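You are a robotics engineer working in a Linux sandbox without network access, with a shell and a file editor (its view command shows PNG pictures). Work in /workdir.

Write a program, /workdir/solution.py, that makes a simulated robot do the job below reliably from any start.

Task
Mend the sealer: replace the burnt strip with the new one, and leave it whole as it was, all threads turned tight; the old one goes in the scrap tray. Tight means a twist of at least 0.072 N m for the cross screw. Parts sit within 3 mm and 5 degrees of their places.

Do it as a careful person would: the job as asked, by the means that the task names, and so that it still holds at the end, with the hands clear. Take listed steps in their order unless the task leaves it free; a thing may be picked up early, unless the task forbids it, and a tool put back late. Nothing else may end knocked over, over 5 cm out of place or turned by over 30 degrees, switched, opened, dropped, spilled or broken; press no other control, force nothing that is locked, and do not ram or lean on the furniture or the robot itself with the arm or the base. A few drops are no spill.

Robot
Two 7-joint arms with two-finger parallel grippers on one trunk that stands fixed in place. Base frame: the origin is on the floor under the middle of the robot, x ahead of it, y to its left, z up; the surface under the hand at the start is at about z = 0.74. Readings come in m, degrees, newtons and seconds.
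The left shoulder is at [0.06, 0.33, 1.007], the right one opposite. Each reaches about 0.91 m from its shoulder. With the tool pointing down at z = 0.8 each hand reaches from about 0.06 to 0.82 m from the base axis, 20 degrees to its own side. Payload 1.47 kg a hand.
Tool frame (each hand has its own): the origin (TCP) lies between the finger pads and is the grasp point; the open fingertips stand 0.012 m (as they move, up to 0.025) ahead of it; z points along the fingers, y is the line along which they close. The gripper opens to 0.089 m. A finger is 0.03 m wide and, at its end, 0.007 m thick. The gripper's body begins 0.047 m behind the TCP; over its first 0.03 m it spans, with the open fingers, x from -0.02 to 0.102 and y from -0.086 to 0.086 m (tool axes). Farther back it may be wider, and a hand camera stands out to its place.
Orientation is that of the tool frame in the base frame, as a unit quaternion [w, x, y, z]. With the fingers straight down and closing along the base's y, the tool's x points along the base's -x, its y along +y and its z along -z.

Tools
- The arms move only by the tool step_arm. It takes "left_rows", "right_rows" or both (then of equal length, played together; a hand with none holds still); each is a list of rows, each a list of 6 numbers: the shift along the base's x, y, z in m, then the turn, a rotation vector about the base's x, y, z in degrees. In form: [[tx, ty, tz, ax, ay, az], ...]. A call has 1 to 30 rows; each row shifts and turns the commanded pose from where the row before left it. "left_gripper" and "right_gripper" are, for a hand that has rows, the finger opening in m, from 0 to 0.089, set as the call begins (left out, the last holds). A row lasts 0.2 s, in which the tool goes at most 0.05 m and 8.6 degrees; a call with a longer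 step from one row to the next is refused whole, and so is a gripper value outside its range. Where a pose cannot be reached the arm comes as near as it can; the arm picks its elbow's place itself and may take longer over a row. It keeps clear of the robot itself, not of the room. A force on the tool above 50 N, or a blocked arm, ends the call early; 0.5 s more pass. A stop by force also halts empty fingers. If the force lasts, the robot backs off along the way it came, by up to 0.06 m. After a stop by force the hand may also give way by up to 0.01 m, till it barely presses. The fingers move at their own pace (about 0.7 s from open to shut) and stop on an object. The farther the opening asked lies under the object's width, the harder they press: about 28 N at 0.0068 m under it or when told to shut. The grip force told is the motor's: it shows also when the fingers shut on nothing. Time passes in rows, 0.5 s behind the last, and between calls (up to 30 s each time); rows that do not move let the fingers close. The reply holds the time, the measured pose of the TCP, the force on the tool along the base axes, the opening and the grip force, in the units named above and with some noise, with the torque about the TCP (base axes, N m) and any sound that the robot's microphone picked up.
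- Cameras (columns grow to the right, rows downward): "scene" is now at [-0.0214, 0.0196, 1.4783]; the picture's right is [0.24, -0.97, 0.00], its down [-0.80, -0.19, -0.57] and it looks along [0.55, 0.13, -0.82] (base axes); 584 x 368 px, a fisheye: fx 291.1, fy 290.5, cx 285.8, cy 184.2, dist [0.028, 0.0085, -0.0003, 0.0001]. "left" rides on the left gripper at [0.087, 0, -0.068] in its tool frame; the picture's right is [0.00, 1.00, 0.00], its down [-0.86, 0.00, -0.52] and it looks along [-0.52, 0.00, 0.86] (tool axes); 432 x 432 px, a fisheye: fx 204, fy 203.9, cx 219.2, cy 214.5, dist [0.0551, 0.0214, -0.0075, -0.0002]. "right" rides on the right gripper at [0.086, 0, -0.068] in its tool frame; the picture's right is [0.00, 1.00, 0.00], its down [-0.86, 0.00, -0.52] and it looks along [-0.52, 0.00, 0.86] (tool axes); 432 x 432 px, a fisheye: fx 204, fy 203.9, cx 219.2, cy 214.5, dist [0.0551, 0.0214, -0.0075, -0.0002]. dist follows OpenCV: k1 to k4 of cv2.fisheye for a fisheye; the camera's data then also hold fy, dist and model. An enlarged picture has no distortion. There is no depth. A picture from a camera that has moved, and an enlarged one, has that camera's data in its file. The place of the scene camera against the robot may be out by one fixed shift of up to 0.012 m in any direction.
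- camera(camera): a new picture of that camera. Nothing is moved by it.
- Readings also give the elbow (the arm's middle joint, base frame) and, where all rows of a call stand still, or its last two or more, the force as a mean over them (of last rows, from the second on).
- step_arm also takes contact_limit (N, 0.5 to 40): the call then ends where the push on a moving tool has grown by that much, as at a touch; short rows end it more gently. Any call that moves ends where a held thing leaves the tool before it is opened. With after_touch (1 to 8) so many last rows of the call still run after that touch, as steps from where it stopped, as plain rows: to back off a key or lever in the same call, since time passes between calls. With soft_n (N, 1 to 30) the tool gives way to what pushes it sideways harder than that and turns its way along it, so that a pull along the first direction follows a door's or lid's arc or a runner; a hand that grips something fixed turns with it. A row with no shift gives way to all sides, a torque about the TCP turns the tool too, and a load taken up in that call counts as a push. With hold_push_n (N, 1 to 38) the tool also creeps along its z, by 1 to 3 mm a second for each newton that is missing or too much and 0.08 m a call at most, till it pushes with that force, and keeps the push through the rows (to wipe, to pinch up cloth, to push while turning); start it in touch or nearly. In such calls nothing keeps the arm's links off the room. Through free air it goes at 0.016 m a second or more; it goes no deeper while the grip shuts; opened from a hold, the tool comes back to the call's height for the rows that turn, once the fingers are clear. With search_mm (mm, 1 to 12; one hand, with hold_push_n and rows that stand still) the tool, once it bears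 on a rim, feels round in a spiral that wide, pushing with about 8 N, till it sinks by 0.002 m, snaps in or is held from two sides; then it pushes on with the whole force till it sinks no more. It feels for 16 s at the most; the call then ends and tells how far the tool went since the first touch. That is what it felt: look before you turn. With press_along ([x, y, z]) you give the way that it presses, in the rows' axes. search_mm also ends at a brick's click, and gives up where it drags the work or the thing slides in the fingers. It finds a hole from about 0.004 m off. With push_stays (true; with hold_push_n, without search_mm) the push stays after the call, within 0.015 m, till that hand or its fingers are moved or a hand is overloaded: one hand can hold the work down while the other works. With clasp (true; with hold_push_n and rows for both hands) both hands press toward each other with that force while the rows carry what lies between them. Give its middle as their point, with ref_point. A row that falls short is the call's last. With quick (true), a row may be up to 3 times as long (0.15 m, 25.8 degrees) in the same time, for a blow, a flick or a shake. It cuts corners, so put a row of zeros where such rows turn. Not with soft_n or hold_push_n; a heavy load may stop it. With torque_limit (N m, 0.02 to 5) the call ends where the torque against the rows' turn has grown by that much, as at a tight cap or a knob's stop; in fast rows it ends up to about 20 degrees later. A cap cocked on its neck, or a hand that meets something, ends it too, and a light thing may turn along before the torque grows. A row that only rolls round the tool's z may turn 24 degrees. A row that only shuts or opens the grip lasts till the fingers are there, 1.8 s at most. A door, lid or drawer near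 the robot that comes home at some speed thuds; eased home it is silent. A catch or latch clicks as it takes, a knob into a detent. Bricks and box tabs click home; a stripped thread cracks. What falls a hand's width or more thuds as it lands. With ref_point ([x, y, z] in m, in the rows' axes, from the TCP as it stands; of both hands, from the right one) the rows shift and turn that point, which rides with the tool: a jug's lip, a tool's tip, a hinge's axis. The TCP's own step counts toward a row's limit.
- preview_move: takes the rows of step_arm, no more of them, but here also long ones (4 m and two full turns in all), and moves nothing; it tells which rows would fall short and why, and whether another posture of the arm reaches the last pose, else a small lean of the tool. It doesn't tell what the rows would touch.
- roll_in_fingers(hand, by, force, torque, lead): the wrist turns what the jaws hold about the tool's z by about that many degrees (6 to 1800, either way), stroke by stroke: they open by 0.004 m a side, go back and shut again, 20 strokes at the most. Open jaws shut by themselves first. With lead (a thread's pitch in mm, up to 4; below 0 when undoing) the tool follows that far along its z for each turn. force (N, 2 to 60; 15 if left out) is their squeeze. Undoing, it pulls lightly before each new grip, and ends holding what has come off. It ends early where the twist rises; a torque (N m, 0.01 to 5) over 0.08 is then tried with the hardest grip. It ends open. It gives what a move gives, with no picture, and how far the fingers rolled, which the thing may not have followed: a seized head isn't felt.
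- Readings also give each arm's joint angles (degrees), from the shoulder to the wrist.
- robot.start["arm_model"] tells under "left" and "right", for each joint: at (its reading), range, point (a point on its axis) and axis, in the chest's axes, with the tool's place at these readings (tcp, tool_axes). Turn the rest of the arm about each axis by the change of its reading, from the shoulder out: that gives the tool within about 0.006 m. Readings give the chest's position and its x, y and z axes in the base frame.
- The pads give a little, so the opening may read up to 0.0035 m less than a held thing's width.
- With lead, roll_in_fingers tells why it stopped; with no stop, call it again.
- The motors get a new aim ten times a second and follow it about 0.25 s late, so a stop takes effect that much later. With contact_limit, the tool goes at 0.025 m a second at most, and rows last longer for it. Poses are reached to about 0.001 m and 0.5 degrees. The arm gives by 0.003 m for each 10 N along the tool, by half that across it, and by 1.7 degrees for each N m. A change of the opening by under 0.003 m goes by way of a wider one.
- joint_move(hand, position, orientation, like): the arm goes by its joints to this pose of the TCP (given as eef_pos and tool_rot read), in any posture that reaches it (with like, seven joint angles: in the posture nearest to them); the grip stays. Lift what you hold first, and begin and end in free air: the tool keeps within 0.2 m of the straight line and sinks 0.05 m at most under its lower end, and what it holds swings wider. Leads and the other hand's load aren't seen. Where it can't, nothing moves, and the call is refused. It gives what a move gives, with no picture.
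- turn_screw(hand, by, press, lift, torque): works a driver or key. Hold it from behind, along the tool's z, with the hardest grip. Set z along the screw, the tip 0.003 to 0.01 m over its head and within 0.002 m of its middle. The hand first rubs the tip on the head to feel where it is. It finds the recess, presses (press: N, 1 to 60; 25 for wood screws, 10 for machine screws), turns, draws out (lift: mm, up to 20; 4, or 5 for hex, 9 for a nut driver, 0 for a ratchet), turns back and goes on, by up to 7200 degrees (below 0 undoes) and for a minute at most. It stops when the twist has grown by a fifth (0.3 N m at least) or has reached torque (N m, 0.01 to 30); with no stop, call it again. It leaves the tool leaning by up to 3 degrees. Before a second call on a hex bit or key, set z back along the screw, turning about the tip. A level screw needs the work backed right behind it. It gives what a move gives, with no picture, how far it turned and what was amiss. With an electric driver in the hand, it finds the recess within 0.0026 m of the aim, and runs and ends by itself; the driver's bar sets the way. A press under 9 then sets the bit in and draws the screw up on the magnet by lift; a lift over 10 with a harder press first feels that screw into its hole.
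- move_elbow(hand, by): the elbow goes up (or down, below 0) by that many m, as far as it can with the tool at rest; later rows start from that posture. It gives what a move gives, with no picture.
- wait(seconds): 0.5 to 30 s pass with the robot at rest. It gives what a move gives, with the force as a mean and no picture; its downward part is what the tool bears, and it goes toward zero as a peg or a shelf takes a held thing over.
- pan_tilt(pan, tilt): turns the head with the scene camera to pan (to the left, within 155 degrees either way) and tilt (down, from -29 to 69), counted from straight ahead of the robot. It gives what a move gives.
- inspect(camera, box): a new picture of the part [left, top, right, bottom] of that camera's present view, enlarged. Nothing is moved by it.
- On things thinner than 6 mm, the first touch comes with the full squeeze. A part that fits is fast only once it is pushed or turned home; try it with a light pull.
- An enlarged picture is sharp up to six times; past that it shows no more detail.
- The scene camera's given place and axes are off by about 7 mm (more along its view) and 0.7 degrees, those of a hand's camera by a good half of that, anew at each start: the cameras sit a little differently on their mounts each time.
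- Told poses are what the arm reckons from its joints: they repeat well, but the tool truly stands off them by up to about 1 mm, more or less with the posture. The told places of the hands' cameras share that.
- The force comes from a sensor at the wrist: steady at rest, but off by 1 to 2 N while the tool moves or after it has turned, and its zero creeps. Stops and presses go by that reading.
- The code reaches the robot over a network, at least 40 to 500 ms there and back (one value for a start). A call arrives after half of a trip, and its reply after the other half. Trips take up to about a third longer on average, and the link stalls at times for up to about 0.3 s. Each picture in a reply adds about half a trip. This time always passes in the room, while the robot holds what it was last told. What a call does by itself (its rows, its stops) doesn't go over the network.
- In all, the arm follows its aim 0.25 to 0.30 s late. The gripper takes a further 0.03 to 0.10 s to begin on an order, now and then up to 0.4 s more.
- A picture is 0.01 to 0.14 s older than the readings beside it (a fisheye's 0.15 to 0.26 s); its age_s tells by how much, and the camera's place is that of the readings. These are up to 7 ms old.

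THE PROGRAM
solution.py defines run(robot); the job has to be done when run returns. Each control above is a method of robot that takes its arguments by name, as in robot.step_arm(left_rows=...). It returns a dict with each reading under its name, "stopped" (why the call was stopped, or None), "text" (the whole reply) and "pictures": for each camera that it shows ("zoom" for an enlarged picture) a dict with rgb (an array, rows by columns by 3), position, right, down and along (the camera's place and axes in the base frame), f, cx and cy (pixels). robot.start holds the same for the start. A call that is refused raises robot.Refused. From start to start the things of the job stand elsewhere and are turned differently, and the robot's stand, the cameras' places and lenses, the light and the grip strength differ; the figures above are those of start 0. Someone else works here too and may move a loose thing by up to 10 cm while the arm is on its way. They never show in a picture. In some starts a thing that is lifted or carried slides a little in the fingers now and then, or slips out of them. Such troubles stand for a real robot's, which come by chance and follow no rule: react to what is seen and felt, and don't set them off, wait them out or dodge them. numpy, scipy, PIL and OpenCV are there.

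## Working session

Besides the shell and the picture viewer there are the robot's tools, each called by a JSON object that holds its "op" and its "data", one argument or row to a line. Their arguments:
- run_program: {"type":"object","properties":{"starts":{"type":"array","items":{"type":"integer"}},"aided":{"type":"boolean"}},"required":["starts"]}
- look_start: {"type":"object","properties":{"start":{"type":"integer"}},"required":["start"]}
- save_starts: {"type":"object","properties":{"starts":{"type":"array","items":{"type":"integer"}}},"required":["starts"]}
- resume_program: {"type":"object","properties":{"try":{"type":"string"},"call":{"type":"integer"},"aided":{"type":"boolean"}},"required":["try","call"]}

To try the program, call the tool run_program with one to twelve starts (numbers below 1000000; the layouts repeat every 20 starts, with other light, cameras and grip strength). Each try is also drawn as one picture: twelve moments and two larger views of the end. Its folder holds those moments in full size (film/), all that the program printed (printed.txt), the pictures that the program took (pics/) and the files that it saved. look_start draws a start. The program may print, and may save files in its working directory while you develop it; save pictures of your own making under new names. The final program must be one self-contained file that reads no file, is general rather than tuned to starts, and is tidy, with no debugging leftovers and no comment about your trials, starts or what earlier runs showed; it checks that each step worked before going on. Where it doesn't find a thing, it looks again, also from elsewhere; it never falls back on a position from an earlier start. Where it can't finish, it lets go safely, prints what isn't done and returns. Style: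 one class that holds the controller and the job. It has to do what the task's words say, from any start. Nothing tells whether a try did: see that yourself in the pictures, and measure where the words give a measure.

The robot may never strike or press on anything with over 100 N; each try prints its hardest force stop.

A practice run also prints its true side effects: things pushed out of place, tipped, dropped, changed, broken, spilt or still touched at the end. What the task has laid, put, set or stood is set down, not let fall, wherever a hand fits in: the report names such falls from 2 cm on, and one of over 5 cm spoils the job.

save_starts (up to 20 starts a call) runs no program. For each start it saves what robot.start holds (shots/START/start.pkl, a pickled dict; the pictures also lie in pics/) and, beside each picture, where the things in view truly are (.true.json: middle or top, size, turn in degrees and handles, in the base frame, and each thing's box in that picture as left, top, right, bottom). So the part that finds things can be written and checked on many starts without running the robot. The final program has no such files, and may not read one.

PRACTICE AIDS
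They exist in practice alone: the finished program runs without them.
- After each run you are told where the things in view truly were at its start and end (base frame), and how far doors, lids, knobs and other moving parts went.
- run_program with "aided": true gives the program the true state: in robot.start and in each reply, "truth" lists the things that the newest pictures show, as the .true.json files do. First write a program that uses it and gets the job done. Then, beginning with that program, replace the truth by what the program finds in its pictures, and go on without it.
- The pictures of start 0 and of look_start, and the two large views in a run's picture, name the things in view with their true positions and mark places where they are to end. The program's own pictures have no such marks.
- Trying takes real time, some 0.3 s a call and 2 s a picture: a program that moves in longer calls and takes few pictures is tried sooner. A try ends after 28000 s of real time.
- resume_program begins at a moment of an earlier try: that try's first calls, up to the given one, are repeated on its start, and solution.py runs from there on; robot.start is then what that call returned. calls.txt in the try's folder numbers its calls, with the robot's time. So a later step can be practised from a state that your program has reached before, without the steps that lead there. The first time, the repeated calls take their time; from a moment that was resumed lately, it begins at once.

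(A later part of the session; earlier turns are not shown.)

```bash
cd /workdir && wc -l head.py vis.py parts.py job.py devjob.py && cat head.py && sed -n 1,420p job.py
```

```text
   10 head.py
  439 vis.py
  128 parts.py
  907 job.py
   98 devjob.py
 1582 total
"""Mends the pouch sealer: swaps the burnt strip for the new one and puts the sealer together again.

Things are found by their colours and outlines, then measured by fitting models of their edges to
enlarged pictures. Each is measured before it is gripped, in the fingers, and after it is let go.
"""
from contextlib import suppress
from functools import partial
from itertools import cycle
from types import SimpleNamespace



# ---------------------------------------------------------------- the job

BOARD_TOP = 0.752
SIDE = {"left": 1, "right": -1}
OTHER = {"left": "right", "right": "left"}
DOWN = turn(y=180)
POSTURE = [20, -30, -20, 120, -10, 80, -70]
TWIST = 0.12
TRIES = 6

# How far a thing may lie from where it is believed to be (mm, degrees): as a rule, and at most.
# The axes are the thing's own with z up, or the tool's if it is held.
AT_REST = (4, 4, 0.7, 0.25, 0, 3), (15, 15, 0, 0, 0, 6)
ASKEW = (4, 4, 4, 2, 4, 3), (14, 14, 16, 12, 0, 6)
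STEADY = (1.2, 1.2, 0.5, 0.12, 0, 0.15), (3, 3, 0, 0, 0, 0)
IN_HOLE = (0.4, 0.4, 3, 0, 0, 0), (0, 0, 5, 0, 0, 0)
FROM_AFAR = (10, 10, 10, 0.7, 0.7, 3), (40, 24, 0, 0, 0, 5)
IN_FINGERS = (3, 0.4, 0.6, 0.7, 2, 0.7), (12, 0, 12, 3, 10, 3)
END_ON = (3, 0.4, 0.3, 1.5, 4, 0), (5, 0, 0, 3, 10, 0)

# Where things are laid down meanwhile: x and y (mm) and the turn, in the sealer's axes.
PARKING = {"pin": (-20, 275, -90), "arm": (-105, 0, 0), "cover": (92, 0, 0), "driver": (-110, -380, 0),
           "new strip": (-155, 0, 0), "burnt strip": (-155, 0, 0), "left screw": (90, 0, 0), "right screw": (90, 0, 0)}

# How the parts go in (mm): the last stretch, how short of its end and how far off they may seem, and the way to a wall.
FITTING = {"strip": ((0, 0, 10), 3.3, 2.5, (0, 0, 0)), "cover": ((0, 0, 13), 3.3, 2.5, (0, 0, 0)),
           "screw": ((0, 0, 10), 2.3, 6.5, (0, 0, 0)), "arm": ((0, 0, 28), 3.3, 5.5, (0, 5, 0)),
           "pin": ((0, -48, 0), 2.0, 2.3, (0, 0, 0))}

# The driver: where the hands meet over the sealer, the left and the right hand's grip on it, and its tip.
MEETING = shift(0.085, -0.02, 0.94) @ turn(z=180) @ turn(x=-45)
FROM_BEHIND = shift(y=-24 * MM) @ turn(x=-90) @ turn(z=180)
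BY_NECK = shift(0, 38 * MM, 16 * MM) @ turn(z=-90) @ DOWN
BIT = shift(y=152.5 * MM)


class Job:
    """Holds the controller and does the job. A step that goes wrong raises RuntimeError and is tried anew."""

    def __init__(self, robot):
        self.robot = robot
        self.things = {name: SimpleNamespace(name=name, kind=model, pose=None, hand=None, grip=None, last=None,
                                             rested=None, proper=True, doubt=STEADY if name == "body" else AT_REST)
                       for name, model in KINDS.items()}
        self.reading, self.tool, self.settled = {}, {}, True
        self.offset = {hand: np.zeros(3) for hand in SIDE}
        self.note(robot.start)
        self.aim = dict(self.tool)
        self.cameras = {name: make_view(picture) for name, picture in robot.start["pictures"].items()}
        self.mount = {hand: inv(self.tool[hand]) @ self.cameras[hand]["told"] for hand in SIDE}
        self.shoulder = {hand: np.add(robot.start["chest position"], robot.start["arm_model"][hand]["point"][0])
                         for hand in SIDE}
        self.correction = {}
        self.threaded = {"right screw": None, "left screw": None}
        self.blocked = []
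        self.pans = cycle((0, 14, -14))
        self.anchor = self.driver_home = None

    def steps(self):
        return [("find the sealer", self.find_sealer),
                ("pull the hinge pin", lambda: self.park("left", "pin", "left")),
                ("lift off the arm", lambda: self.park("left", "arm", "left")),
                ("find the tools", self.find_tools),
                ("lay the new strip ready", lambda: self.park("left", "new strip", "right")),
                ("undo the right screw", lambda: self.undo("right screw")),
                ("undo the left screw", lambda: self.undo("left screw")),
                ("take out the right screw", lambda: self.take_out("right screw", "right holder")),
                ("take out the left screw", lambda: self.take_out("left screw", "left holder")),
                ("lift off the cover", lambda: self.park("right", "cover", "right")),
                ("lay the burnt strip in the scrap tray", self.scrap),
                ("set the new strip on its pegs", lambda: self.install("right", "new strip")),
                ("set the cover on", lambda: self.install("right", "cover")),
                ("set the left screw in", lambda: self.install("right", "left screw")),
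                ("set the right screw in", lambda: self.install("right", "right screw")),
                ("tighten the left screw", lambda: self.tighten("left screw")),
                ("tighten the right screw", lambda: self.tighten("right screw")),
                ("put the driver back", self.put_driver_back),
                ("set the arm in its fork", lambda: self.install("left", "arm")),
                ("push the hinge pin in", lambda: self.install("left", "pin")),
                ("clear the hands", self.clear_hands)]

    def run(self):
        steps = self.steps()
        for number, (title, step) in enumerate(steps):
            trouble = self.attempt(title, step)
            if trouble:
                self.let_go()
                print(f"Gave up: {trouble}. Not done: {'; '.join(title for title, _ in steps[number:])}.")
                return
        print("The sealer is mended.")

    def attempt(self, title, step):
        """Tries a step a few times; gives the last trouble, or None once it has worked."""
        trouble = None
        for _ in range(TRIES):
            try:
                if trouble:
                    self.recover()
                step()
                return None
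            except (RuntimeError, self.robot.Refused) as error:
                trouble = str(error)
                print(f"Trying to {title}: {trouble}.")
        return trouble

    # ------------------------------------------------------------ the controller

    def call(self, control, **arguments):
        reply = getattr(self.robot, control)(**arguments)
        self.note(reply)
        return reply

    def note(self, reply):
        """Takes in the readings, and notices a thing that has left the fingers."""
        self.reading.update({key: value for key, value in reply.items() if key != "pictures"})
        for hand in SIDE:
            if hand + "_eef_pos" in reply:
                pose = shift(*reply[hand + "_eef_pos"] + self.offset[hand])
                pose[:3, :3] = Rotation.from_quat(np.roll(reply[hand + "_tool_rot"], -1)).as_matrix()
                self.set_tool(hand, pose)
                thing = self.held(hand)
                if thing and self.opening(hand) < 0.45 * thing.kind.grip[0]:
                    self.lose(thing)

    def set_tool(self, hand, pose):
        self.tool[hand] = pose
        thing = self.held(hand)
        if thing:
            thing.pose = pose @ inv(thing.grip)

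    def held(self, hand):
        return next((thing for thing in self.things.values() if thing.hand == hand), None)

    def lose(self, thing):
        thing.last, thing.pose, thing.hand, thing.doubt = thing.pose, None, None, AT_REST

    def opening(self, hand):
        return self.reading[hand + "_opening"] / MM

    def act(self, side, control, **arguments):
        """A call that moves one hand; it must not cost either hand what it holds."""
        held = [thing for thing in self.things.values() if thing.hand]
        reply = self.call(control, **arguments)
        self.settled = control == "wait"
        if reply["stopped"] or control not in ("step_arm", "wait") or "hold_push_n" in arguments:
            self.aim[side] = self.tool[side]
        for thing in held:
            if not thing.hand:
                raise RuntimeError(f"the {thing.name} slipped out of the fingers")
        return reply

    def stay(self, hand, **options):
        self.act(hand, "step_arm", **{hand + "_rows": [[0.0] * 6]}, **options)

    def set_fingers(self, hand, opening):
        self.stay(hand, **{hand + "_gripper": min(opening, 89) * MM})

    def spin(self, hand, goal):
        """The turn to the goal: the long way round where the wrist cannot go the short one."""
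        short = rotvec(goal @ inv(self.aim[hand]))
        now = self.swivel(hand, self.aim[hand])
        now += 360 * round((self.reading[hand + "_joint angles"][6] - POSTURE[6] - now) / 360)
        wound = abs(SIDE[hand] * (self.swivel(hand, goal) - now) - short[2]) > 180
        return short - 360 * unit(short) if wound and abs(short[2]) > 0.8 * np.linalg.norm(short) > 20 else short

    def glide(self, hand, goal, pace=0.03, touch=None, exact=True):
        """A straight move by rows of 'pace' m. With 'touch' (N) it tells whether a touch has ended it.

        Rows count from the commanded pose, which the tool follows in small jumps; so that pose is tracked.
        """
        way, spin = goal[:3, 3] - self.aim[hand][:3, 3], self.spin(hand, goal)
        count = int(max(np.linalg.norm(way) / pace, np.linalg.norm(spin) / min(400 * pace, 7))) + 1
        row = [float(value) for value in np.r_[way, spin] / count]
        options = {"contact_limit": touch} if touch else {}
        for done in range(0, count, 30):
            stop = self.act(hand, "step_arm", **{hand + "_rows": [row] * min(30, count - done)}, **options)["stopped"]
            if stop and "held thing" in stop:
                return self.glide(hand, goal, pace, touch, exact)
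            if stop and touch and "force" in stop:
                return True
            if stop:
                raise RuntimeError(f"the {hand} arm stopped ({stop})")
        miss = apart(goal, self.tool[hand])
        if np.linalg.norm(miss[:3]) > 6 or np.linalg.norm(miss[3:]) > 4:
            self.aim[hand] = self.tool[hand]
            if exact:
                raise RuntimeError(f"the {hand} arm fell short of its aim")
        else:
            self.aim[hand] = nudge(goal, 0.25 * miss)
        return False

    def pull(self, hand, goal):
        """A slow move with a limited force, tried a few times; tells whether it got there."""
        return not all(self.glide(hand, goal, 0.004, touch=13, exact=False) for _ in range(3))

    def back_off(self, hand, by):
        if not self.pull(hand, self.aim[hand] @ shift(z=-by)):
            raise RuntimeError(f"the {hand} hand is held fast")

    def bumps(self, points, margin, but=()):
        return any(touches(apply(inv(thing.pose), points), thing.kind.form, margin) for thing in self.things.values()
                   if thing.pose is not None and thing.name not in but)

    def travel(self, hand, goal):
        """Goes to the goal on a straight line, whose ends are raised no more than it takes to clear everything."""
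        start, thing = self.aim[hand], self.held(hand)
        points = filling(gripper(self.opening(hand), camera=True))
        if thing:
            points = np.vstack([points, apply(inv(thing.grip), filling(thing.kind.form))])
        way, spin = goal[:3, 3] - start[:3, 3], self.spin(hand, goal)

        def clear(heights):
            for share in np.linspace(0, 1, 3 + int(np.linalg.norm(way) / 0.02 + np.linalg.norm(spin) / 8)):
                pose = turn(*spin * share) @ start
                pose[:3, 3] = *(start[:2, 3] + way[:2] * share), np.interp(share, (0, 1), heights)
                placed = apply(pose, points)
                if placed[:, 2].min() < BOARD_TOP + 0.04 or self.bumps(placed, 0.012, [thing.name] if thing else []):
                    return False
            return True

        if np.linalg.norm(way[:2]) > 0.004 or np.linalg.norm(spin) > 3:
            heights = np.array([start[2, 3], goal[2, 3]])
            while heights.min() < 1.15 and not clear(heights):
                heights = np.maximum(heights, heights.min() + 0.01)
            if heights[0] > start[2, 3]:
                self.glide(hand, raised(start, heights[0] - start[2, 3]), 0.015)
            self.glide(hand, raised(goal, heights[1] - goal[2, 3]))
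        if np.abs(apart(self.aim[hand], goal)).max() > 0.7 and self.glide(hand, goal, 0.005, touch=8):
            raise RuntimeError(f"the {hand} hand has met something on its way")

    def relax(self, hand, goal):
        """Travels to a goal in free air, and there brings the elbow back if it has wandered."""
        self.travel(hand, goal)
        if abs(self.reading[hand + "_joint angles"][0] - POSTURE[0]) > 22:
            like = [*POSTURE[:6], float(POSTURE[6] + self.swivel(hand, goal))]
            quaternion = np.roll(Rotation.from_matrix(goal[:3, :3]).as_quat(), 1).tolist()
            with suppress(self.robot.Refused):
                self.act(hand, "joint_move", hand=hand, position=goal[:3, 3].tolist(), orientation=quaternion, like=like)

    def unwind(self, hand):
        """Relaxes an arm high over the board if its shoulder has turned far."""
        if abs(self.reading[hand + "_joint angles"][0] - 30) > 60:
            self.relax(hand, self.on_board(-40, 150 * SIDE[hand], 90 * SIDE[hand], 340) @ DOWN)

    def stand_by(self, hand):
        """Takes a hand out of the way; what it holds stays over the board."""
        if self.held(hand):
            self.travel(hand, self.on_board(-40, 335 * SIDE[hand], 25 * SIDE[hand], 215) @ DOWN)
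        else:
            self.relax(hand, shift(0.33, 0.5 * SIDE[hand], 1.05) @ turn(z=90 * SIDE[hand]) @ DOWN)

    @staticmethod
    def swivel(hand, pose):
        """How far the wrist has to turn from its usual stand, in which the camera is on the inner side."""
        return (SIDE[hand] * heading(pose) + 40) % 360 - 130

    def reaches(self, hand, pose):
        x, y, z = apply(pose, (0, 0, -0.27)) - self.shoulder[hand]
        return (np.hypot(x, y) > 0.195 and np.linalg.norm([x, y, max(z, 0.2)]) < 0.72
                and -SIDE[hand] * y < 2.7 * x and -100 < self.swivel(hand, pose) < 200)

    def on_board(self, x, y, angle=0.0, z=0.0):
        """A pose on the board, from mm and degrees in the sealer's axes."""
        return self.things["body"].pose @ shift(x * MM, y * MM, (z - DECK_HEIGHT) * MM) @ turn(z=angle)

    # ------------------------------------------------------------ seeing

    def camera_pose(self, camera):
        told = self.tool[camera] @ self.mount[camera] if camera in SIDE else self.cameras[camera]["told"]
        return nudge(told, self.correction.get(camera, np.zeros(6)))

    def snap(self, camera, point=None, size=None):
        """A picture: the whole view, or an enlarged one of 'size' m round a point (None if out of view)."""
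        if not self.settled:
            self.act(camera, "wait", seconds=0.5)
        if point is None:
            view = self.cameras[camera] = make_view(self.call("camera", camera=camera)["pictures"][camera])
        else:
            whole, near = self.cameras[camera], apply(inv(self.camera_pose(camera)), point)
            middle, (rows, columns) = project(whole, near), whole["image"].shape[:2]
            if near[2] < 0.02 or not inside(whole, middle, 8):
                return None
            half = np.clip(whole["lens"]["f"] * size / 2 / np.linalg.norm(near), 30, 0.33 * rows)
            middle = np.clip(middle, half, (columns - half, rows - half))
            box = [int(value) for value in np.r_[middle - half, middle + half]]
            view = make_view(self.call("inspect", camera=camera, box=box)["pictures"]["zoom"])
        if camera in SIDE:
            view["told"] = shift(*self.offset[camera]) @ view["told"]
            self.set_tool(camera, view["told"] @ inv(self.mount[camera]))
        view["pose"] = self.camera_pose(camera)
        view["hands"] = [(gripper(self.opening(hand), hand != camera), self.tool[hand]) for hand in SIDE]
        return view

    def covers(self, view, but, margin=0.0):
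        """What may hide a thing in a view: the hands and the other things."""
        others = [(thing.kind.form, thing.pose, margin - 0.3 * MM) for thing in self.things.values()
                  if thing.pose is not None and thing is not but]
        hands = [(form, pose, margin + 0.3 * MM) for form, pose in view["hands"]]
        return [(form, inv(view["pose"]) @ pose, grown) for form, pose, grown in hands + others]

    def look(self, hand, *things):
        """Enlarged pictures of the things' telling spots, and the whole view if a thing is long."""
        views = [self.snap(hand)] if any(len(thing.kind.spots) > 1 for thing in things) else []
        palm = gripper(89)["solids"][:1]
        for thing in things:
            for *spot, size in thing.kind.spots:
                point = apply(thing.pose, np.multiply(spot, MM))
                if not hidden(apply(inv(self.tool[hand]), [point]), self.mount[hand][:3, 3], palm, 0)[0]:
                    views.append(self.snap(hand, point, size * MM))
        return [view for view in views if view]

    def match(self, thing, views, doubt, span):
        """The pose near the believed one in which a thing best matches the views, and its mark.

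        A picture tells depth poorly, so a thing whose height is well known keeps it, and its tilt.
        """
        terms = [(view, thing.kind.form, inv(view["pose"]) @ thing.pose, self.covers(view, thing)) for view in views]
        axes = ((2, 1, 0), (0, 2, 1), (0, 1, 2))[np.abs(thing.pose[2, :3]).argmax()]
        if thing.hand:
            axes = np.abs(thing.grip[:3, :3]).argmax(1)
        order = np.r_[axes, np.add(axes, 3)]
        by, mark = best_nudge(terms, np.take(doubt, order), np.take(span, order), 0.15 if thing.hand else 0.05)
        pose = thing.pose @ by
        if doubt[2] < 1 and not thing.hand:
            pose[:3, :3] = (turn(z=rotvec(pose @ inv(thing.pose))[2]) @ thing.pose)[:3, :3]
            pose[2, 3] = thing.pose[2, 3]
        return pose, mark

    def measure(self, thing, views, doubt=None):
        """Brings a thing's pose up to date; tells whether it was seen."""
        pose, mark = self.match(thing, views, *doubt or thing.doubt)
        if mark < PASSABLE:
            return False
        if thing.hand:
            thing.grip = inv(pose) @ self.tool[thing.hand]
        self.move(thing, pose)
        return True

    def insist(self, thing, views, doubt=None):
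        if not self.measure(thing, views, doubt):
            raise RuntimeError(f"the {thing.name} cannot be made out")

    def move(self, thing, pose):
        """Corrects a thing's pose; what is on the sealer or fixed beside it follows the sealer's."""
        if thing.name == "body":
            for name in PLACES:
                part = self.things[name]
                if not part.hand and self.in_place(part, 7):
                    part.pose = pose @ inv(thing.pose) @ part.pose
            self.things["fixtures"].pose = pose
        thing.pose = pose

    def in_place(self, thing, within):
        if thing.pose is None:
            return False
        place = self.things["body"].pose @ PLACES[thing.name]
        ways = either_way(place) if thing.kind.grip[3] == 0 else [place]
        offs = [np.linalg.norm(np.reshape(apart(way, thing.pose), (2, 3)), axis=1) for way in ways]
        return any(off[0] < within and off[1] < 2 + within for off in offs)

    def guesses(self, thing, views, supports):
        """Where the views suggest that a thing lies on one of the supports: its footing there, likeliest first."""
        model, found = thing.kind, []
        cell = np.clip(min(half for _, half, _, _ in model.paint) / 6, 1.5, 4)
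        for support, area in supports:
            for view in filter(None, views):
                level, covers = raised(support, model.top * MM), self.covers(view, thing, 0.005)
                found += [(score, support @ shift(x, y) @ turn(z=angle))
                          for score, x, y, angle in sightings(view, model.paint, level, area, cell, covers)]
        found.sort(key=lambda one: -one[0])
        return [footing for score, footing in found[:5] if score > max(0.45, 0.6 * found[0][0])]

    def spot(self, thing, hand, point):
        """Looks for a thing under a hand: where it last lay, then wherever something looks like it."""
        def poses():
            if thing.rested is not None and np.linalg.norm((thing.rested[:3, 3] - point)[:2]) < 0.15:
                yield thing.rested
            views = [self.snap(hand, point + (x, y, 0), 0.2) for x in (-0.07, 0.07) for y in (-0.07, 0.07)
                     ] if thing.kind.length < 30 else [self.snap(hand)]
            supports = [(self.on_board(0, 0), BOARD), (self.things["body"].pose, DECK)]
            for footing in self.guesses(thing, views, supports[:1 + (thing.rested is not None)]):
                yield from (footing @ lie for lie in thing.kind.lies)

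        best, tried = (None, FOUND, AT_REST), []
        for doubt, starts in ((AT_REST, poses()), (ASKEW, tried)):
            for start in starts if best[1] < SURE else ():
                thing.pose = start
                if doubt is AT_REST and thing.rested is not None and len(tried) < 4:
                    tried.append(start)
                view = self.snap(hand, start[:3, 3], (1.3 * thing.kind.length + 50) * MM)
                thing.pose, mark = self.match(thing, [view] if view else [], *doubt)
                if mark > 0.4:
                    pose, mark = self.match(thing, self.look(hand, thing), *doubt)
                    if mark > best[1] and self.plausible(thing, pose):
                        best = pose, mark, doubt
                if best[1] >= SURE:
                    break
        thing.pose, _, thing.doubt = best
        return thing.pose is not None

    def plausible(self, thing, pose):
        """A thing can lie where it lay before, but not in the board or in another thing."""
        if thing.rested is not None and np.linalg.norm(apart(thing.rested, pose)[:3]) < 12:
            return True
        points = apply(pose, filling(thing.kind.form, 0.6))
        return points[:, 2].min() > BOARD_TOP - 0.003 and not self.bumps(points, -0.001, [thing.name])

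    def places_to_look(self, thing):
        """Where a thing was last, where the head's camera suspects it, and then the whole board."""
        if thing.last is not None:
            yield thing.last
        if any(colour in COLOURS for colour, *_ in thing.kind.paint):
            self.clear_hands()
            yield from self.guesses(thing, self.overview(), [(self.on_board(0, 0), BOARD)])[:3]
        yield from (self.on_board(x, y) for x in (-100, 110) for y in (300, 100, -100, -300))

    def overview(self):
        return [self.snap("scene", (0.45, y, BOARD_TOP), 0.62) for y in (0.02, -0.23, 0.27)]
```

```bash
cd /workdir && sed -n 421,900p job.py
```

```text
    def search(self, thing):
        """Finds a thing whose place is not known, with a hand's camera from above."""
        try:
            for place in self.places_to_look(thing) if thing.pose is None else ():
                spot = np.clip(apart(self.things["body"].pose, place)[:2], (-120, -380), (110, 330))
                point = self.on_board(*spot)[:3, 3]
                goals = {hand: shift(*point + (0, 0, 0.33 if self.held(hand) else 0.24)) @ turn(z=90 * side) @ DOWN
                         for hand, side in SIDE.items()}
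                hand = min(SIDE, key=lambda one: (not self.reaches(one, goals[one]), bool(self.held(one)),
                                                  one not in self.correction, -SIDE[one] * point[1]))
                self.prepare(hand)
                self.travel(hand, goals[hand])
                if self.spot(thing, hand, point):
                    return
        except RuntimeError:
            thing.pose = None
            raise
        if thing.pose is None:
            raise RuntimeError(f"the {thing.name} is nowhere to be seen")

    def find_sealer(self):
        sealer, body = self.things["sealer"], self.things["body"]
        for thing in self.things.values():
            thing.pose = None
        self.clear_hands()
        self.call("pan_tilt", pan=next(self.pans), tilt=56)
        self.snap("scene")
        found = []
        for footing in self.guesses(sealer, self.overview(), [(shift(z=BOARD_TOP), ((200, 850), (-500, 500)))])[:2]:
            view = self.snap("scene", footing[:3, 3], 0.48)
            for lie in sealer.kind.lies if view else ():
                sealer.pose = footing @ lie
                found.append(self.match(sealer, [view], *FROM_AFAR))
        sealer.pose = None
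        pose, mark = max(found, key=lambda one: one[1], default=(None, 0))
        if mark < 0.35:
            raise RuntimeError("the sealer is nowhere to be seen")
        body.pose = shift(*pose[:2, 3], BOARD_TOP) @ turn(z=heading(pose)) @ body.kind.lies[0]
        for name in set(PLACES) - {"new strip"}:
            self.things[name].pose = body.pose @ PLACES[name]
        self.move(body, body.pose)
        self.prepare("left")
        for name in PLACES:
            self.things[name].rested = self.things[name].pose
        self.search(self.things["new strip"])

    def find_tools(self):
        self.prepare("right")
        for name in ("tray", "driver", "left holder", "right holder"):
            self.search(self.things[name])
        self.driver_home = self.things["driver"].pose

    def calibrate(self, hand):
        """Finds how a hand's camera truly sits, from its fingers and from the sealer seen from three sides.

        The arm's readings get an offset, so that both hands agree on where the sealer is.
        """
        body, side, mount = self.things["body"], SIDE[hand], self.mount[hand]
        rough, fingers, terms, offsets = body.pose, [], [], []

        def seen(numbers, view, station):
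            """The numbers: the camera's error, the sealer's, and the arm's at each station."""
            sealer = nudge(rough, numbers[6:12] + numbers[12 + 6 * station:18 + 6 * station])
            return inv(nudge(view["told"], numbers[:6])) @ sealer

        self.travel(hand, self.on_board(-90, 200 * side, 90 * side, 190) @ DOWN)
        for opening in (89, 50):
            self.set_fingers(hand, opening)
            view = self.snap(hand, apply(self.tool[hand], (0, 0, 0.01)), (opening + 50) * MM)
            fingers += 2 * [(view, finger_edges(self.opening(hand)))]
        by, _ = best_nudge([(view, form, inv(mount), []) for view, form in fingers],
                           (4, 4, 6, 0, 0, 0), (10, 10, 16, 0, 0, 0))
        self.correction[hand] = apart(mount, inv(by) @ mount)
        for station, (x, y, angle) in enumerate(((0, -60, 90), (0, 200, 90), (0, 140, 0), (-20, 140, 180))):
            self.travel(hand, self.on_board(x, y * side, angle * side, 190) @ DOWN)
            views = self.look(hand, body)
            for span in ((25, 25, 0, 0, 0, 0), (6, 6, 4, 0, 0, 0)):
                self.move(body, self.match(body, views, (8, 8, 3, 0.5, 0.5, 1), span)[0])
            offsets += list(apart(rough, body.pose))
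            terms += [(view, body.kind.form, partial(seen, view=view, station=station), self.covers(view, body))
                      for view in views]
            self.move(body, rough)
        terms += [(view, form, lambda numbers: inv(nudge(mount, numbers[:6])), []) for view, form in fingers]
        doubt = [4, 4, 7, 0.5, 0.5, 0.5, 15, 15, 1, 0, 0, 1.5] + [0.6, 0.6, 0.6, 0.1, 0.1, 0.1] * 4
        numbers, mark = adjust(terms, doubt, (2, 2, 1.5, 1, 0.6, 0.4), np.r_[self.correction[hand], [0] * 6, offsets])
        if mark < PASSABLE:
            raise RuntimeError(f"the {hand} camera's views of the sealer disagree")
        self.correction[hand], measured = numbers[:6], nudge(rough, numbers[6:12])
        if OTHER[hand] not in self.correction:
            self.anchor = raised(measured, (rough - measured)[2, 3])
        self.offset[hand] = (self.anchor - measured)[:3, 3]
        self.aim[hand], self.tool[hand] = (shift(*self.offset[hand]) @ poses[hand] for poses in (self.aim, self.tool))

    def prepare(self, hand):
        """Makes a hand ready to work: the other one out of its way, its camera calibrated."""
        self.stand_by(OTHER[hand])
        if hand not in self.correction:
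            try:
                self.calibrate(hand)
            except RuntimeError:
                self.correction.pop(hand, None)
                raise
        self.move(self.things["body"], self.anchor)

    # ------------------------------------------------------------ picking and placing

    def choose_grip(self, hand, thing, proper):
        """The tool's pose in the thing's axes for a grip from above, or None if the hand cannot get there.

        A proper grip is the one to fit the thing with; any other serves to lay it elsewhere.
        """
        width, along, tips, side = thing.kind.grip
        if side == 0:
            side = -SIDE[hand]
            if abs(heading(thing.pose)) > 90:
                thing.pose = thing.pose @ turn(z=180)
        slides = (0, 15, -15, 30, -30, 50, -50) if thing.kind.length > 150 and thing.name != "driver" else (0,)
        stands = [(0, 0)] if proper else [(lean, flip) for lean in (0, 25, -25) for flip in (0, 180)]
        grips = [shift(0, (along * side + slide) * MM, (tips + 0.2 * abs(lean)) * MM) @ turn(z=flip - 90 * side)
                 @ DOWN @ turn(y=lean) @ shift(z=-fingertips(width) * MM) for lean, flip in stands for slide in slides]
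        grips = [grip for grip in grips if (thing.pose @ grip)[2, 2] < -0.75 and self.reaches(hand, thing.pose @ grip)]
        points = filling(gripper(width + 0.7 * thing.kind.play, camera=True))
        roomy = (grip for grip in grips if not self.bumps(apply(thing.pose @ grip, points), 0, [thing.name]))
        return next(roomy, grips[0] if grips else None)

    def pick(self, hand, thing, proper=True):
        """Ends with the thing in the hand's fingers, not yet lifted."""
        for go in range(6):
            if thing.hand == hand and (thing.proper or not proper):
                return
            self.search(thing)
            if thing.hand:
                self.park(thing.hand, thing.name, hand)
                continue
            if self.held(hand):
                self.put_driver_back()
            grip = self.choose_grip(hand, thing, proper)
            helpers = [one for one in (hand, OTHER[hand]) if self.choose_grip(one, thing, False) is not None]
            if grip is not None:
                self.prepare(hand)
                self.reach_for(hand, thing, grip, by_feel=go > 1)
                thing.proper = proper
            elif helpers:
                self.park(helpers[0], thing.name, hand)
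            else:
                raise RuntimeError(f"the {thing.name} lies out of reach")
        if thing.hand != hand:
            raise RuntimeError(f"the {thing.name} could not be gripped")

    def reach_for(self, hand, thing, grip, by_feel):
        """One go at gripping a thing. It is looked at on the way down, since it may have been moved.

        By feel, the hand goes on even if the close views show too little.
        """
        width, tips = thing.kind.grip[0], thing.kind.grip[2]
        top = max(span[2, 1] for span, _ in thing.kind.form["solids"]) - tips * MM + 0.004

        def aim(height):
            return thing.pose @ shift(z=height) @ grip

        self.travel(hand, aim(top + 0.046))
        self.set_fingers(hand, width + thing.kind.play)
        for height, play in ((top + 0.046, 15), (top, 5), (0, 4)):
            if height == 0:
                self.glide(hand, aim(top), 0.004)
            goal = aim(height)
            touched = height <= top and self.glide(hand, goal, 0.004 if height else 0.0015, touch=3.5)
            blocked = touched and apart(goal, self.tool[hand])[2] < -2.5
            if touched and not blocked and width > 10:
                self.back_off(hand, 0.001)
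            seen = self.measure(thing, self.look(hand, thing)) or height == 0 or (by_feel and height == top)
            if blocked or not seen or np.abs(apart(goal, aim(height))).max() > play:
                if height <= top:
                    self.back_off(hand, top + 0.02 - height)
                if not seen:
                    self.lose(thing)
                return
        self.glide(hand, aim(0) @ shift(z=apart(aim(0), self.aim[hand])[2] * MM), 0.004)
        self.set_fingers(hand, 0)
        if abs(self.opening(hand) - width) > (1.5 if width < 10 else 4.5):
            self.set_fingers(hand, width + thing.kind.play)
            self.back_off(hand, top + 0.02)
            self.lose(thing)
            return
        thing.rested = thing.pose
        self.take_hold(hand, thing)

    def take_hold(self, hand, thing):
        """The shut fingers have drawn the thing to their middle and square to them."""
        held = inv(self.tool[hand]) @ thing.pose
        across = held[:3, 0] * np.sign(held[1, 0])
        tilt = np.degrees(np.cross(across, (0, 1, 0)))
        held = turn(*tilt) @ held
        held[1, 3] = 0
        end_on = "screw" in thing.name or (thing.name, hand) == ("driver", "left") and held[2, 1] > 0.7
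        thing.hand, thing.grip, thing.doubt = hand, inv(held), END_ON if end_on else IN_FINGERS
        self.set_tool(hand, self.tool[hand])

    def lift(self, hand, thing, proper=True):
        """Picks a thing up and draws it clear of where it was."""
        self.pick(hand, thing, proper)
        way = np.array([0, 0, 0.03 if thing.name == "arm" else 0.018])
        if thing.name == "pin":
            across, along, up = apart(self.things["body"].pose @ PLACES["pin"], thing.pose)[:3]
            if np.hypot(across, up) < 6 and along > -49:
                way = (self.things["body"].pose @ PLACES["pin"])[:3, 1] * (-50 - along) * MM
        goal, screwed = shift(*way) @ self.aim[hand], "screw" in thing.name and self.in_place(thing, 8)
        if self.glide(hand, goal, 0.003, touch=5) if screwed else not self.pull(hand, goal):
            if screwed:
                self.threaded[thing.name] = None
            self.release(hand, thing, thing.rested)
            raise RuntimeError(f"the {thing.name} does not come free")

    def place(self, hand, thing, base, offset, way, within=None, wall=(0, 0, 0)):
        """Brings the held thing to base.pose @ offset, the last stretch from 'way' (mm, in its axes), and lets go.

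        With 'within' (mm) it is a close fit: the base is measured too, and the way in is felt for if need be.
        With 'wall' (mm) it is set down that far from a wall and then pushed against it.
        The arm hides the sealer from straight above, so the sealer is then measured from beside.
        """
        length, covering = np.linalg.norm(way), within and thing.name == "arm"

        def aim(share):
            return base.pose @ offset @ shift(*(np.multiply(way, share) - wall) * MM) @ thing.grip

        def sight(base_too):
            views = self.look(hand, thing, *([base] if base_too else []))
            self.insist(thing, views)
            return base_too and self.measure(base, views)

        def short():
            return apart(base.pose @ offset, thing.pose)[:3] @ way / length

        self.travel(hand, shift(-0.09 if covering else 0, 0, 0.035) @ aim(1))
        seen = sight(within) or not within
        self.glide(hand, raised(aim(1), 0.035), 0.01)
        if self.glide(hand, aim(1), 0.004, touch=4):
            self.back_off(hand, 0.02)
            raise RuntimeError(f"something is in the way of the {thing.name}")
        for _ in range(3 if within else 1):
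            seen = sight(within and not covering) or seen
            step = apart(self.aim[hand], aim(1))
            self.glide(hand, aim(1), 0.004)
            if np.abs(step).max() < 1:
                break
        if not seen:
            if base.name != "body":
                self.lose(base)
            raise RuntimeError(f"the {base.name} cannot be made out")
        self.glide(hand, aim(-(3 if within else 5) / length), 0.0012, touch=10 if thing.name == "pin" else 4)
        if within:
            if short() > within:
                inward = (base.pose @ offset)[:3, :3] @ way / -length
                self.stay(hand, hold_push_n=8, search_mm=3, press_along=inward.tolist())
            self.measure(thing, self.look(hand, thing))
        if short() > (within or 7):
            gap = short()
            self.aim[hand] = self.tool[hand]
            self.pull(hand, shift(*(aim(1) - aim(gap / length))[:3, 3]) @ self.aim[hand])
            raise RuntimeError(f"the {thing.name} stopped {gap:.1f} mm short of its place")
        if any(wall) and not self.glide(hand, shift(*base.pose[:3, :3] @ wall * 2.2 * MM) @ self.aim[hand], 0.001, touch=5):
            raise RuntimeError(f"the {thing.name} has not met its stop")
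        self.release(hand, thing, base.pose @ offset)

    def release(self, hand, thing, pose):
        """Opens the fingers, backs away and sees that the thing lies near that pose."""
        thing.hand, thing.pose, thing.rested, thing.doubt = None, pose, pose, AT_REST
        self.set_fingers(hand, thing.kind.grip[0] + min(thing.kind.play, 10))
        self.back_off(hand, 0.03)
        self.glide(hand, self.aim[hand] @ shift(z=-0.025))
        if not self.measure(thing, self.look(hand, thing)):
            self.lose(thing)
            self.search(thing)
        if np.linalg.norm((thing.pose - pose)[:3, 3]) > 0.02:
            raise RuntimeError(f"the {thing.name} is not where it was let go")

    def set_down(self, hand, thing, wish, taker=None):
        """Lays the held thing on the free spot of the board nearest to the wish; a taker must reach it there."""
        model, body = thing.kind, self.things["body"]
        outline_points = filling(model.form)
        points = np.vstack([outline_points, apply(thing.grip, filling(gripper(model.grip[0] + 16, True)))])
        ticks, (low, high) = np.arange(-0.2, 0.21, 0.01), np.transpose(BOARD)
        for x, y in sorted(((x, y) for x in ticks for y in ticks), key=lambda step: np.hypot(*step)):
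            goal = shift(x, y) @ wish
            corners = apply(inv(body.pose) @ goal, outline_points)[:, :2] / MM
            if ((corners > low + 12) & (corners < high - 12)).all() and self.reaches(hand, goal @ thing.grip) \
                    and all(np.linalg.norm(goal[:2, 3] - spot) > 0.035 for spot in self.blocked) \
                    and not self.bumps(apply(goal, points), 0.006, [thing.name]) \
                    and (not taker or self.choose_grip(taker, SimpleNamespace(name=thing.name, kind=model, pose=goal),
                                                       True) is not None):
                try:
                    return self.place(hand, thing, body, inv(body.pose) @ goal, (0, 0, 10))
                except RuntimeError as error:
                    if "in the way" in str(error) or "short of its place" in str(error):
                        self.blocked.append(goal[:2, 3])
                    raise
        raise RuntimeError(f"there is no room for the {thing.name}")

    def park(self, hand, name, taker):
        """One hand lays a thing aside, where the taker can get a proper grip on it."""
        thing = self.things[name]
        self.lift(hand, thing, proper=False)
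        self.set_down(hand, thing, self.on_board(*PARKING[name]) @ thing.kind.lies[0], taker)

    # ------------------------------------------------------------ the steps

    def take_out(self, name, holder):
        screw, holder, body = self.things[name], self.things[holder], self.things["body"]
        self.search(holder)
        self.undo(name)
        self.lift("right", screw)
        holder.pose = shift(*(holder.pose - body.pose)[:3, 3]) @ body.pose
        self.place("right", screw, holder, np.eye(4), (0, 0, 16), 7)

    def scrap(self):
        thing, tray = self.things["burnt strip"], self.things["tray"]
        self.lift("right", thing)
        self.travel("right", raised(tray.pose, 0.05) @ thing.grip)
        if not self.measure(tray, [self.snap("right")]):
            self.lose(tray)
            self.search(tray)
        if abs(heading(tray.pose)) > 90:
            tray.pose = tray.pose @ turn(z=180)
        self.place("right", thing, tray, shift(z=-16 * MM), (0, 0, 10))

    def install(self, hand, name):
        thing, body = self.things[name], self.things["body"]
        way, short, off, wall = FITTING[name.split()[-1]]
        offset = PLACES[name] @ shift(z=THREAD * ("screw" in name))
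        self.lift(hand, thing)
        self.place(hand, thing, body, offset, way, short, wall)
        if not self.in_place(thing, off):
            raise RuntimeError(f"the {name} does not sit right")
        thing.pose = body.pose @ offset

    def hand_over(self, giver):
        """Passes the driver to the other hand: the left one holds it from behind, the right one by its neck."""
        driver, taker = self.things["driver"], OTHER[giver]
        meeting = shift(self.things["body"].pose[0, 3]) @ MEETING
        aside = shift(meeting[0, 3] - 0.07, -0.25, 0.95) @ turn(z=90) @ DOWN
        if giver == "left":
            self.sight_driver()
        self.travel("right", aside)
        if giver == "right":
            self.measure(driver, self.look("right", driver))
        grip = FROM_BEHIND if taker == "left" else BY_NECK
        self.travel(giver, meeting @ driver.grip)
        self.set_fingers(taker, 66)
        self.travel(taker, driver.pose @ grip @ shift(z=-0.1))
        if self.glide(taker, driver.pose @ grip, 0.004, touch=5):
            raise RuntimeError("the hands met wrongly")
        if taker == "left" and self.glide(taker, self.aim[taker] @ shift(z=0.0205), 0.002, touch=3.5):
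            self.back_off(taker, 0.001)
        self.set_fingers(taker, 0)
        if not 22 < self.opening(taker) < 36:
            raise RuntimeError(f"the {taker} hand missed the driver")
        self.take_hold(taker, driver)
        self.set_fingers(giver, 58)
        self.glide(giver, self.aim[giver] @ shift(z=-0.1), 0.015)
        self.travel("right", aside)

    def fetch_driver(self):
        driver = self.things["driver"]
        if driver.hand != "left" or not driver.proper:
            self.lift("right", driver)
            self.hand_over("right")
        self.prepare("left")

    def put_driver_back(self):
        driver = self.things["driver"]
        if driver.hand == "left" and driver.proper:
            self.hand_over("left")
        self.lift("right", driver)
        self.stand_by("left")
        self.set_down("right", driver, self.driver_home)

    def tip_over(self, pose, height):
        """The left tool's pose, upright, that has the driver's tip that far over a pose."""
        upright = turn(z=heading(self.things["body"].pose) + 90) @ DOWN
        tip = (upright @ inv(self.things["driver"].grip) @ BIT)[:3, 3]
        return shift(*pose[:3, 3] + (0, 0, height) - tip) @ upright

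    def sight_driver(self):
        """Feels on the bare board how far the driver stands out of the left hand, then sees how it leans.

        Tells whether it is still held well.
        """
        driver, spot = self.things["driver"], self.on_board(80, 10)
        self.unwind("left")
        self.travel("left", self.tip_over(spot, 0.045))
        if not self.glide("left", self.tip_over(spot, -0.035), 0.004, touch=4):
            raise RuntimeError("the driver's tip does not reach the board")
        driver.grip = shift(y=(spot - driver.pose @ BIT)[2, 3]) @ driver.grip
        self.glide("left", raised(self.aim["left"], 0.05), 0.015)
        self.insist(driver, self.look("left", driver))
        return driver.grip[1, 2] > np.cos(np.radians(4.5)) and driver.grip[1, 3] > -0.038

    def sight_screw(self, screw):
        """Holds the driver, well gripped, over a screw and measures that; gives how high it stands (m)."""
        body, seat = self.things["body"], PLACES[screw.name]
        self.fetch_driver()
        if not self.sight_driver():
            self.hand_over("left")
            self.fetch_driver()
            self.sight_driver()
        self.travel("left", self.tip_over(screw.pose, 0.034))
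        views = self.look("left", screw, body)
        self.measure(body, views)
        screw.pose = body.pose @ seat @ shift(z=np.clip(apart(body.pose @ seat, screw.pose)[2] * MM, 0, THREAD))
        if not self.measure(screw, views, IN_HOLE):
            self.lose(screw)
            raise RuntimeError(f"the {screw.name} is not to be seen in its hole")
        screw.rested = screw.pose
        return apart(body.pose @ seat, screw.pose)[2] * MM

    def drive(self, screw, by, torque):
        """One spell of turning a screw; gives why it ended and how far it turned."""
        goal = self.tip_over(screw.pose, 0.0095)
        self.glide("left", raised(goal, 0.0145), 0.004)
        if self.glide("left", goal, 0.002, touch=4):
            self.back_off("left", 0.005)
        reply = self.act("left", "turn_screw", hand="left", by=by, press=10, lift=4, torque=torque)
        self.back_off("left", 0.03)
        return reply["stopped"] or "time", abs(reply.get("turned") or 0)

    def undo(self, name):
        """Turns a screw out to its thread's end. A spell that began past that could cock it and wrench the driver.

        For a screw that is still in its thread, self.threaded tells why the last spell ended.
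        """
        screw = self.things[name]
        for _ in range(15):
            self.search(screw)
            if name not in self.threaded or not self.in_place(screw, 8):
                return
            height, why = self.sight_screw(screw), self.threaded[name]
            if why and height > THREAD * (0.7 if "no further" in why else 0.87):
                del self.threaded[name]
                screw.pose = self.things["body"].pose @ PLACES[name] @ shift(z=THREAD)
            else:
                self.threaded[name], _ = self.drive(screw, -7200, 0.4 if height < 0.25 * THREAD else 0.16)
        raise RuntimeError(f"the {name} does not come loose")

    def tighten(self, name):
        """Turns a screw in until it stands low and has twice stopped the driver, the second time at once."""
        screw, stops, turned = self.things[name], 0, None
        self.search(screw)
        if screw.hand or not self.in_place(screw, 8):
            self.install("right", name)
        for _ in range(20):
            if self.sight_screw(screw) > 0.35 * THREAD:
                stops = 0
            elif stops > 1 and turned < 100:
                return
            why, turned = self.drive(screw, 7200, TWIST)
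            stops, turned = (stops + 1, turned) if "twist has grown" in why else (stops, np.inf)
        raise RuntimeError(f"the {name} does not get tight")

    def clear_hands(self):
        for hand in SIDE:
            self.stand_by(hand)

    def recover(self):
        """After a trouble, an empty hand that is close to something opens and backs away."""
        self.aim = dict(self.tool)
        for hand in SIDE:
            if not self.held(hand) and (self.tool[hand][2, 3] < BOARD_TOP + 0.13 or self.tool[hand][2, 2] > -0.9):
                self.set_fingers(hand, self.opening(hand) + 12)
                self.back_off(hand, 0.05)
        for hand in self.correction:
            if abs(self.reading[hand + "_joint angles"][0]) > 150:
                self.unwind(hand)

    def let_go(self):
        """Sets down whatever is still held, and takes the hands away."""
        for hand in SIDE:
            thing = self.held(hand)
            if thing and thing.name == "driver":
                self.attempt("put the driver back", self.put_driver_back)
```

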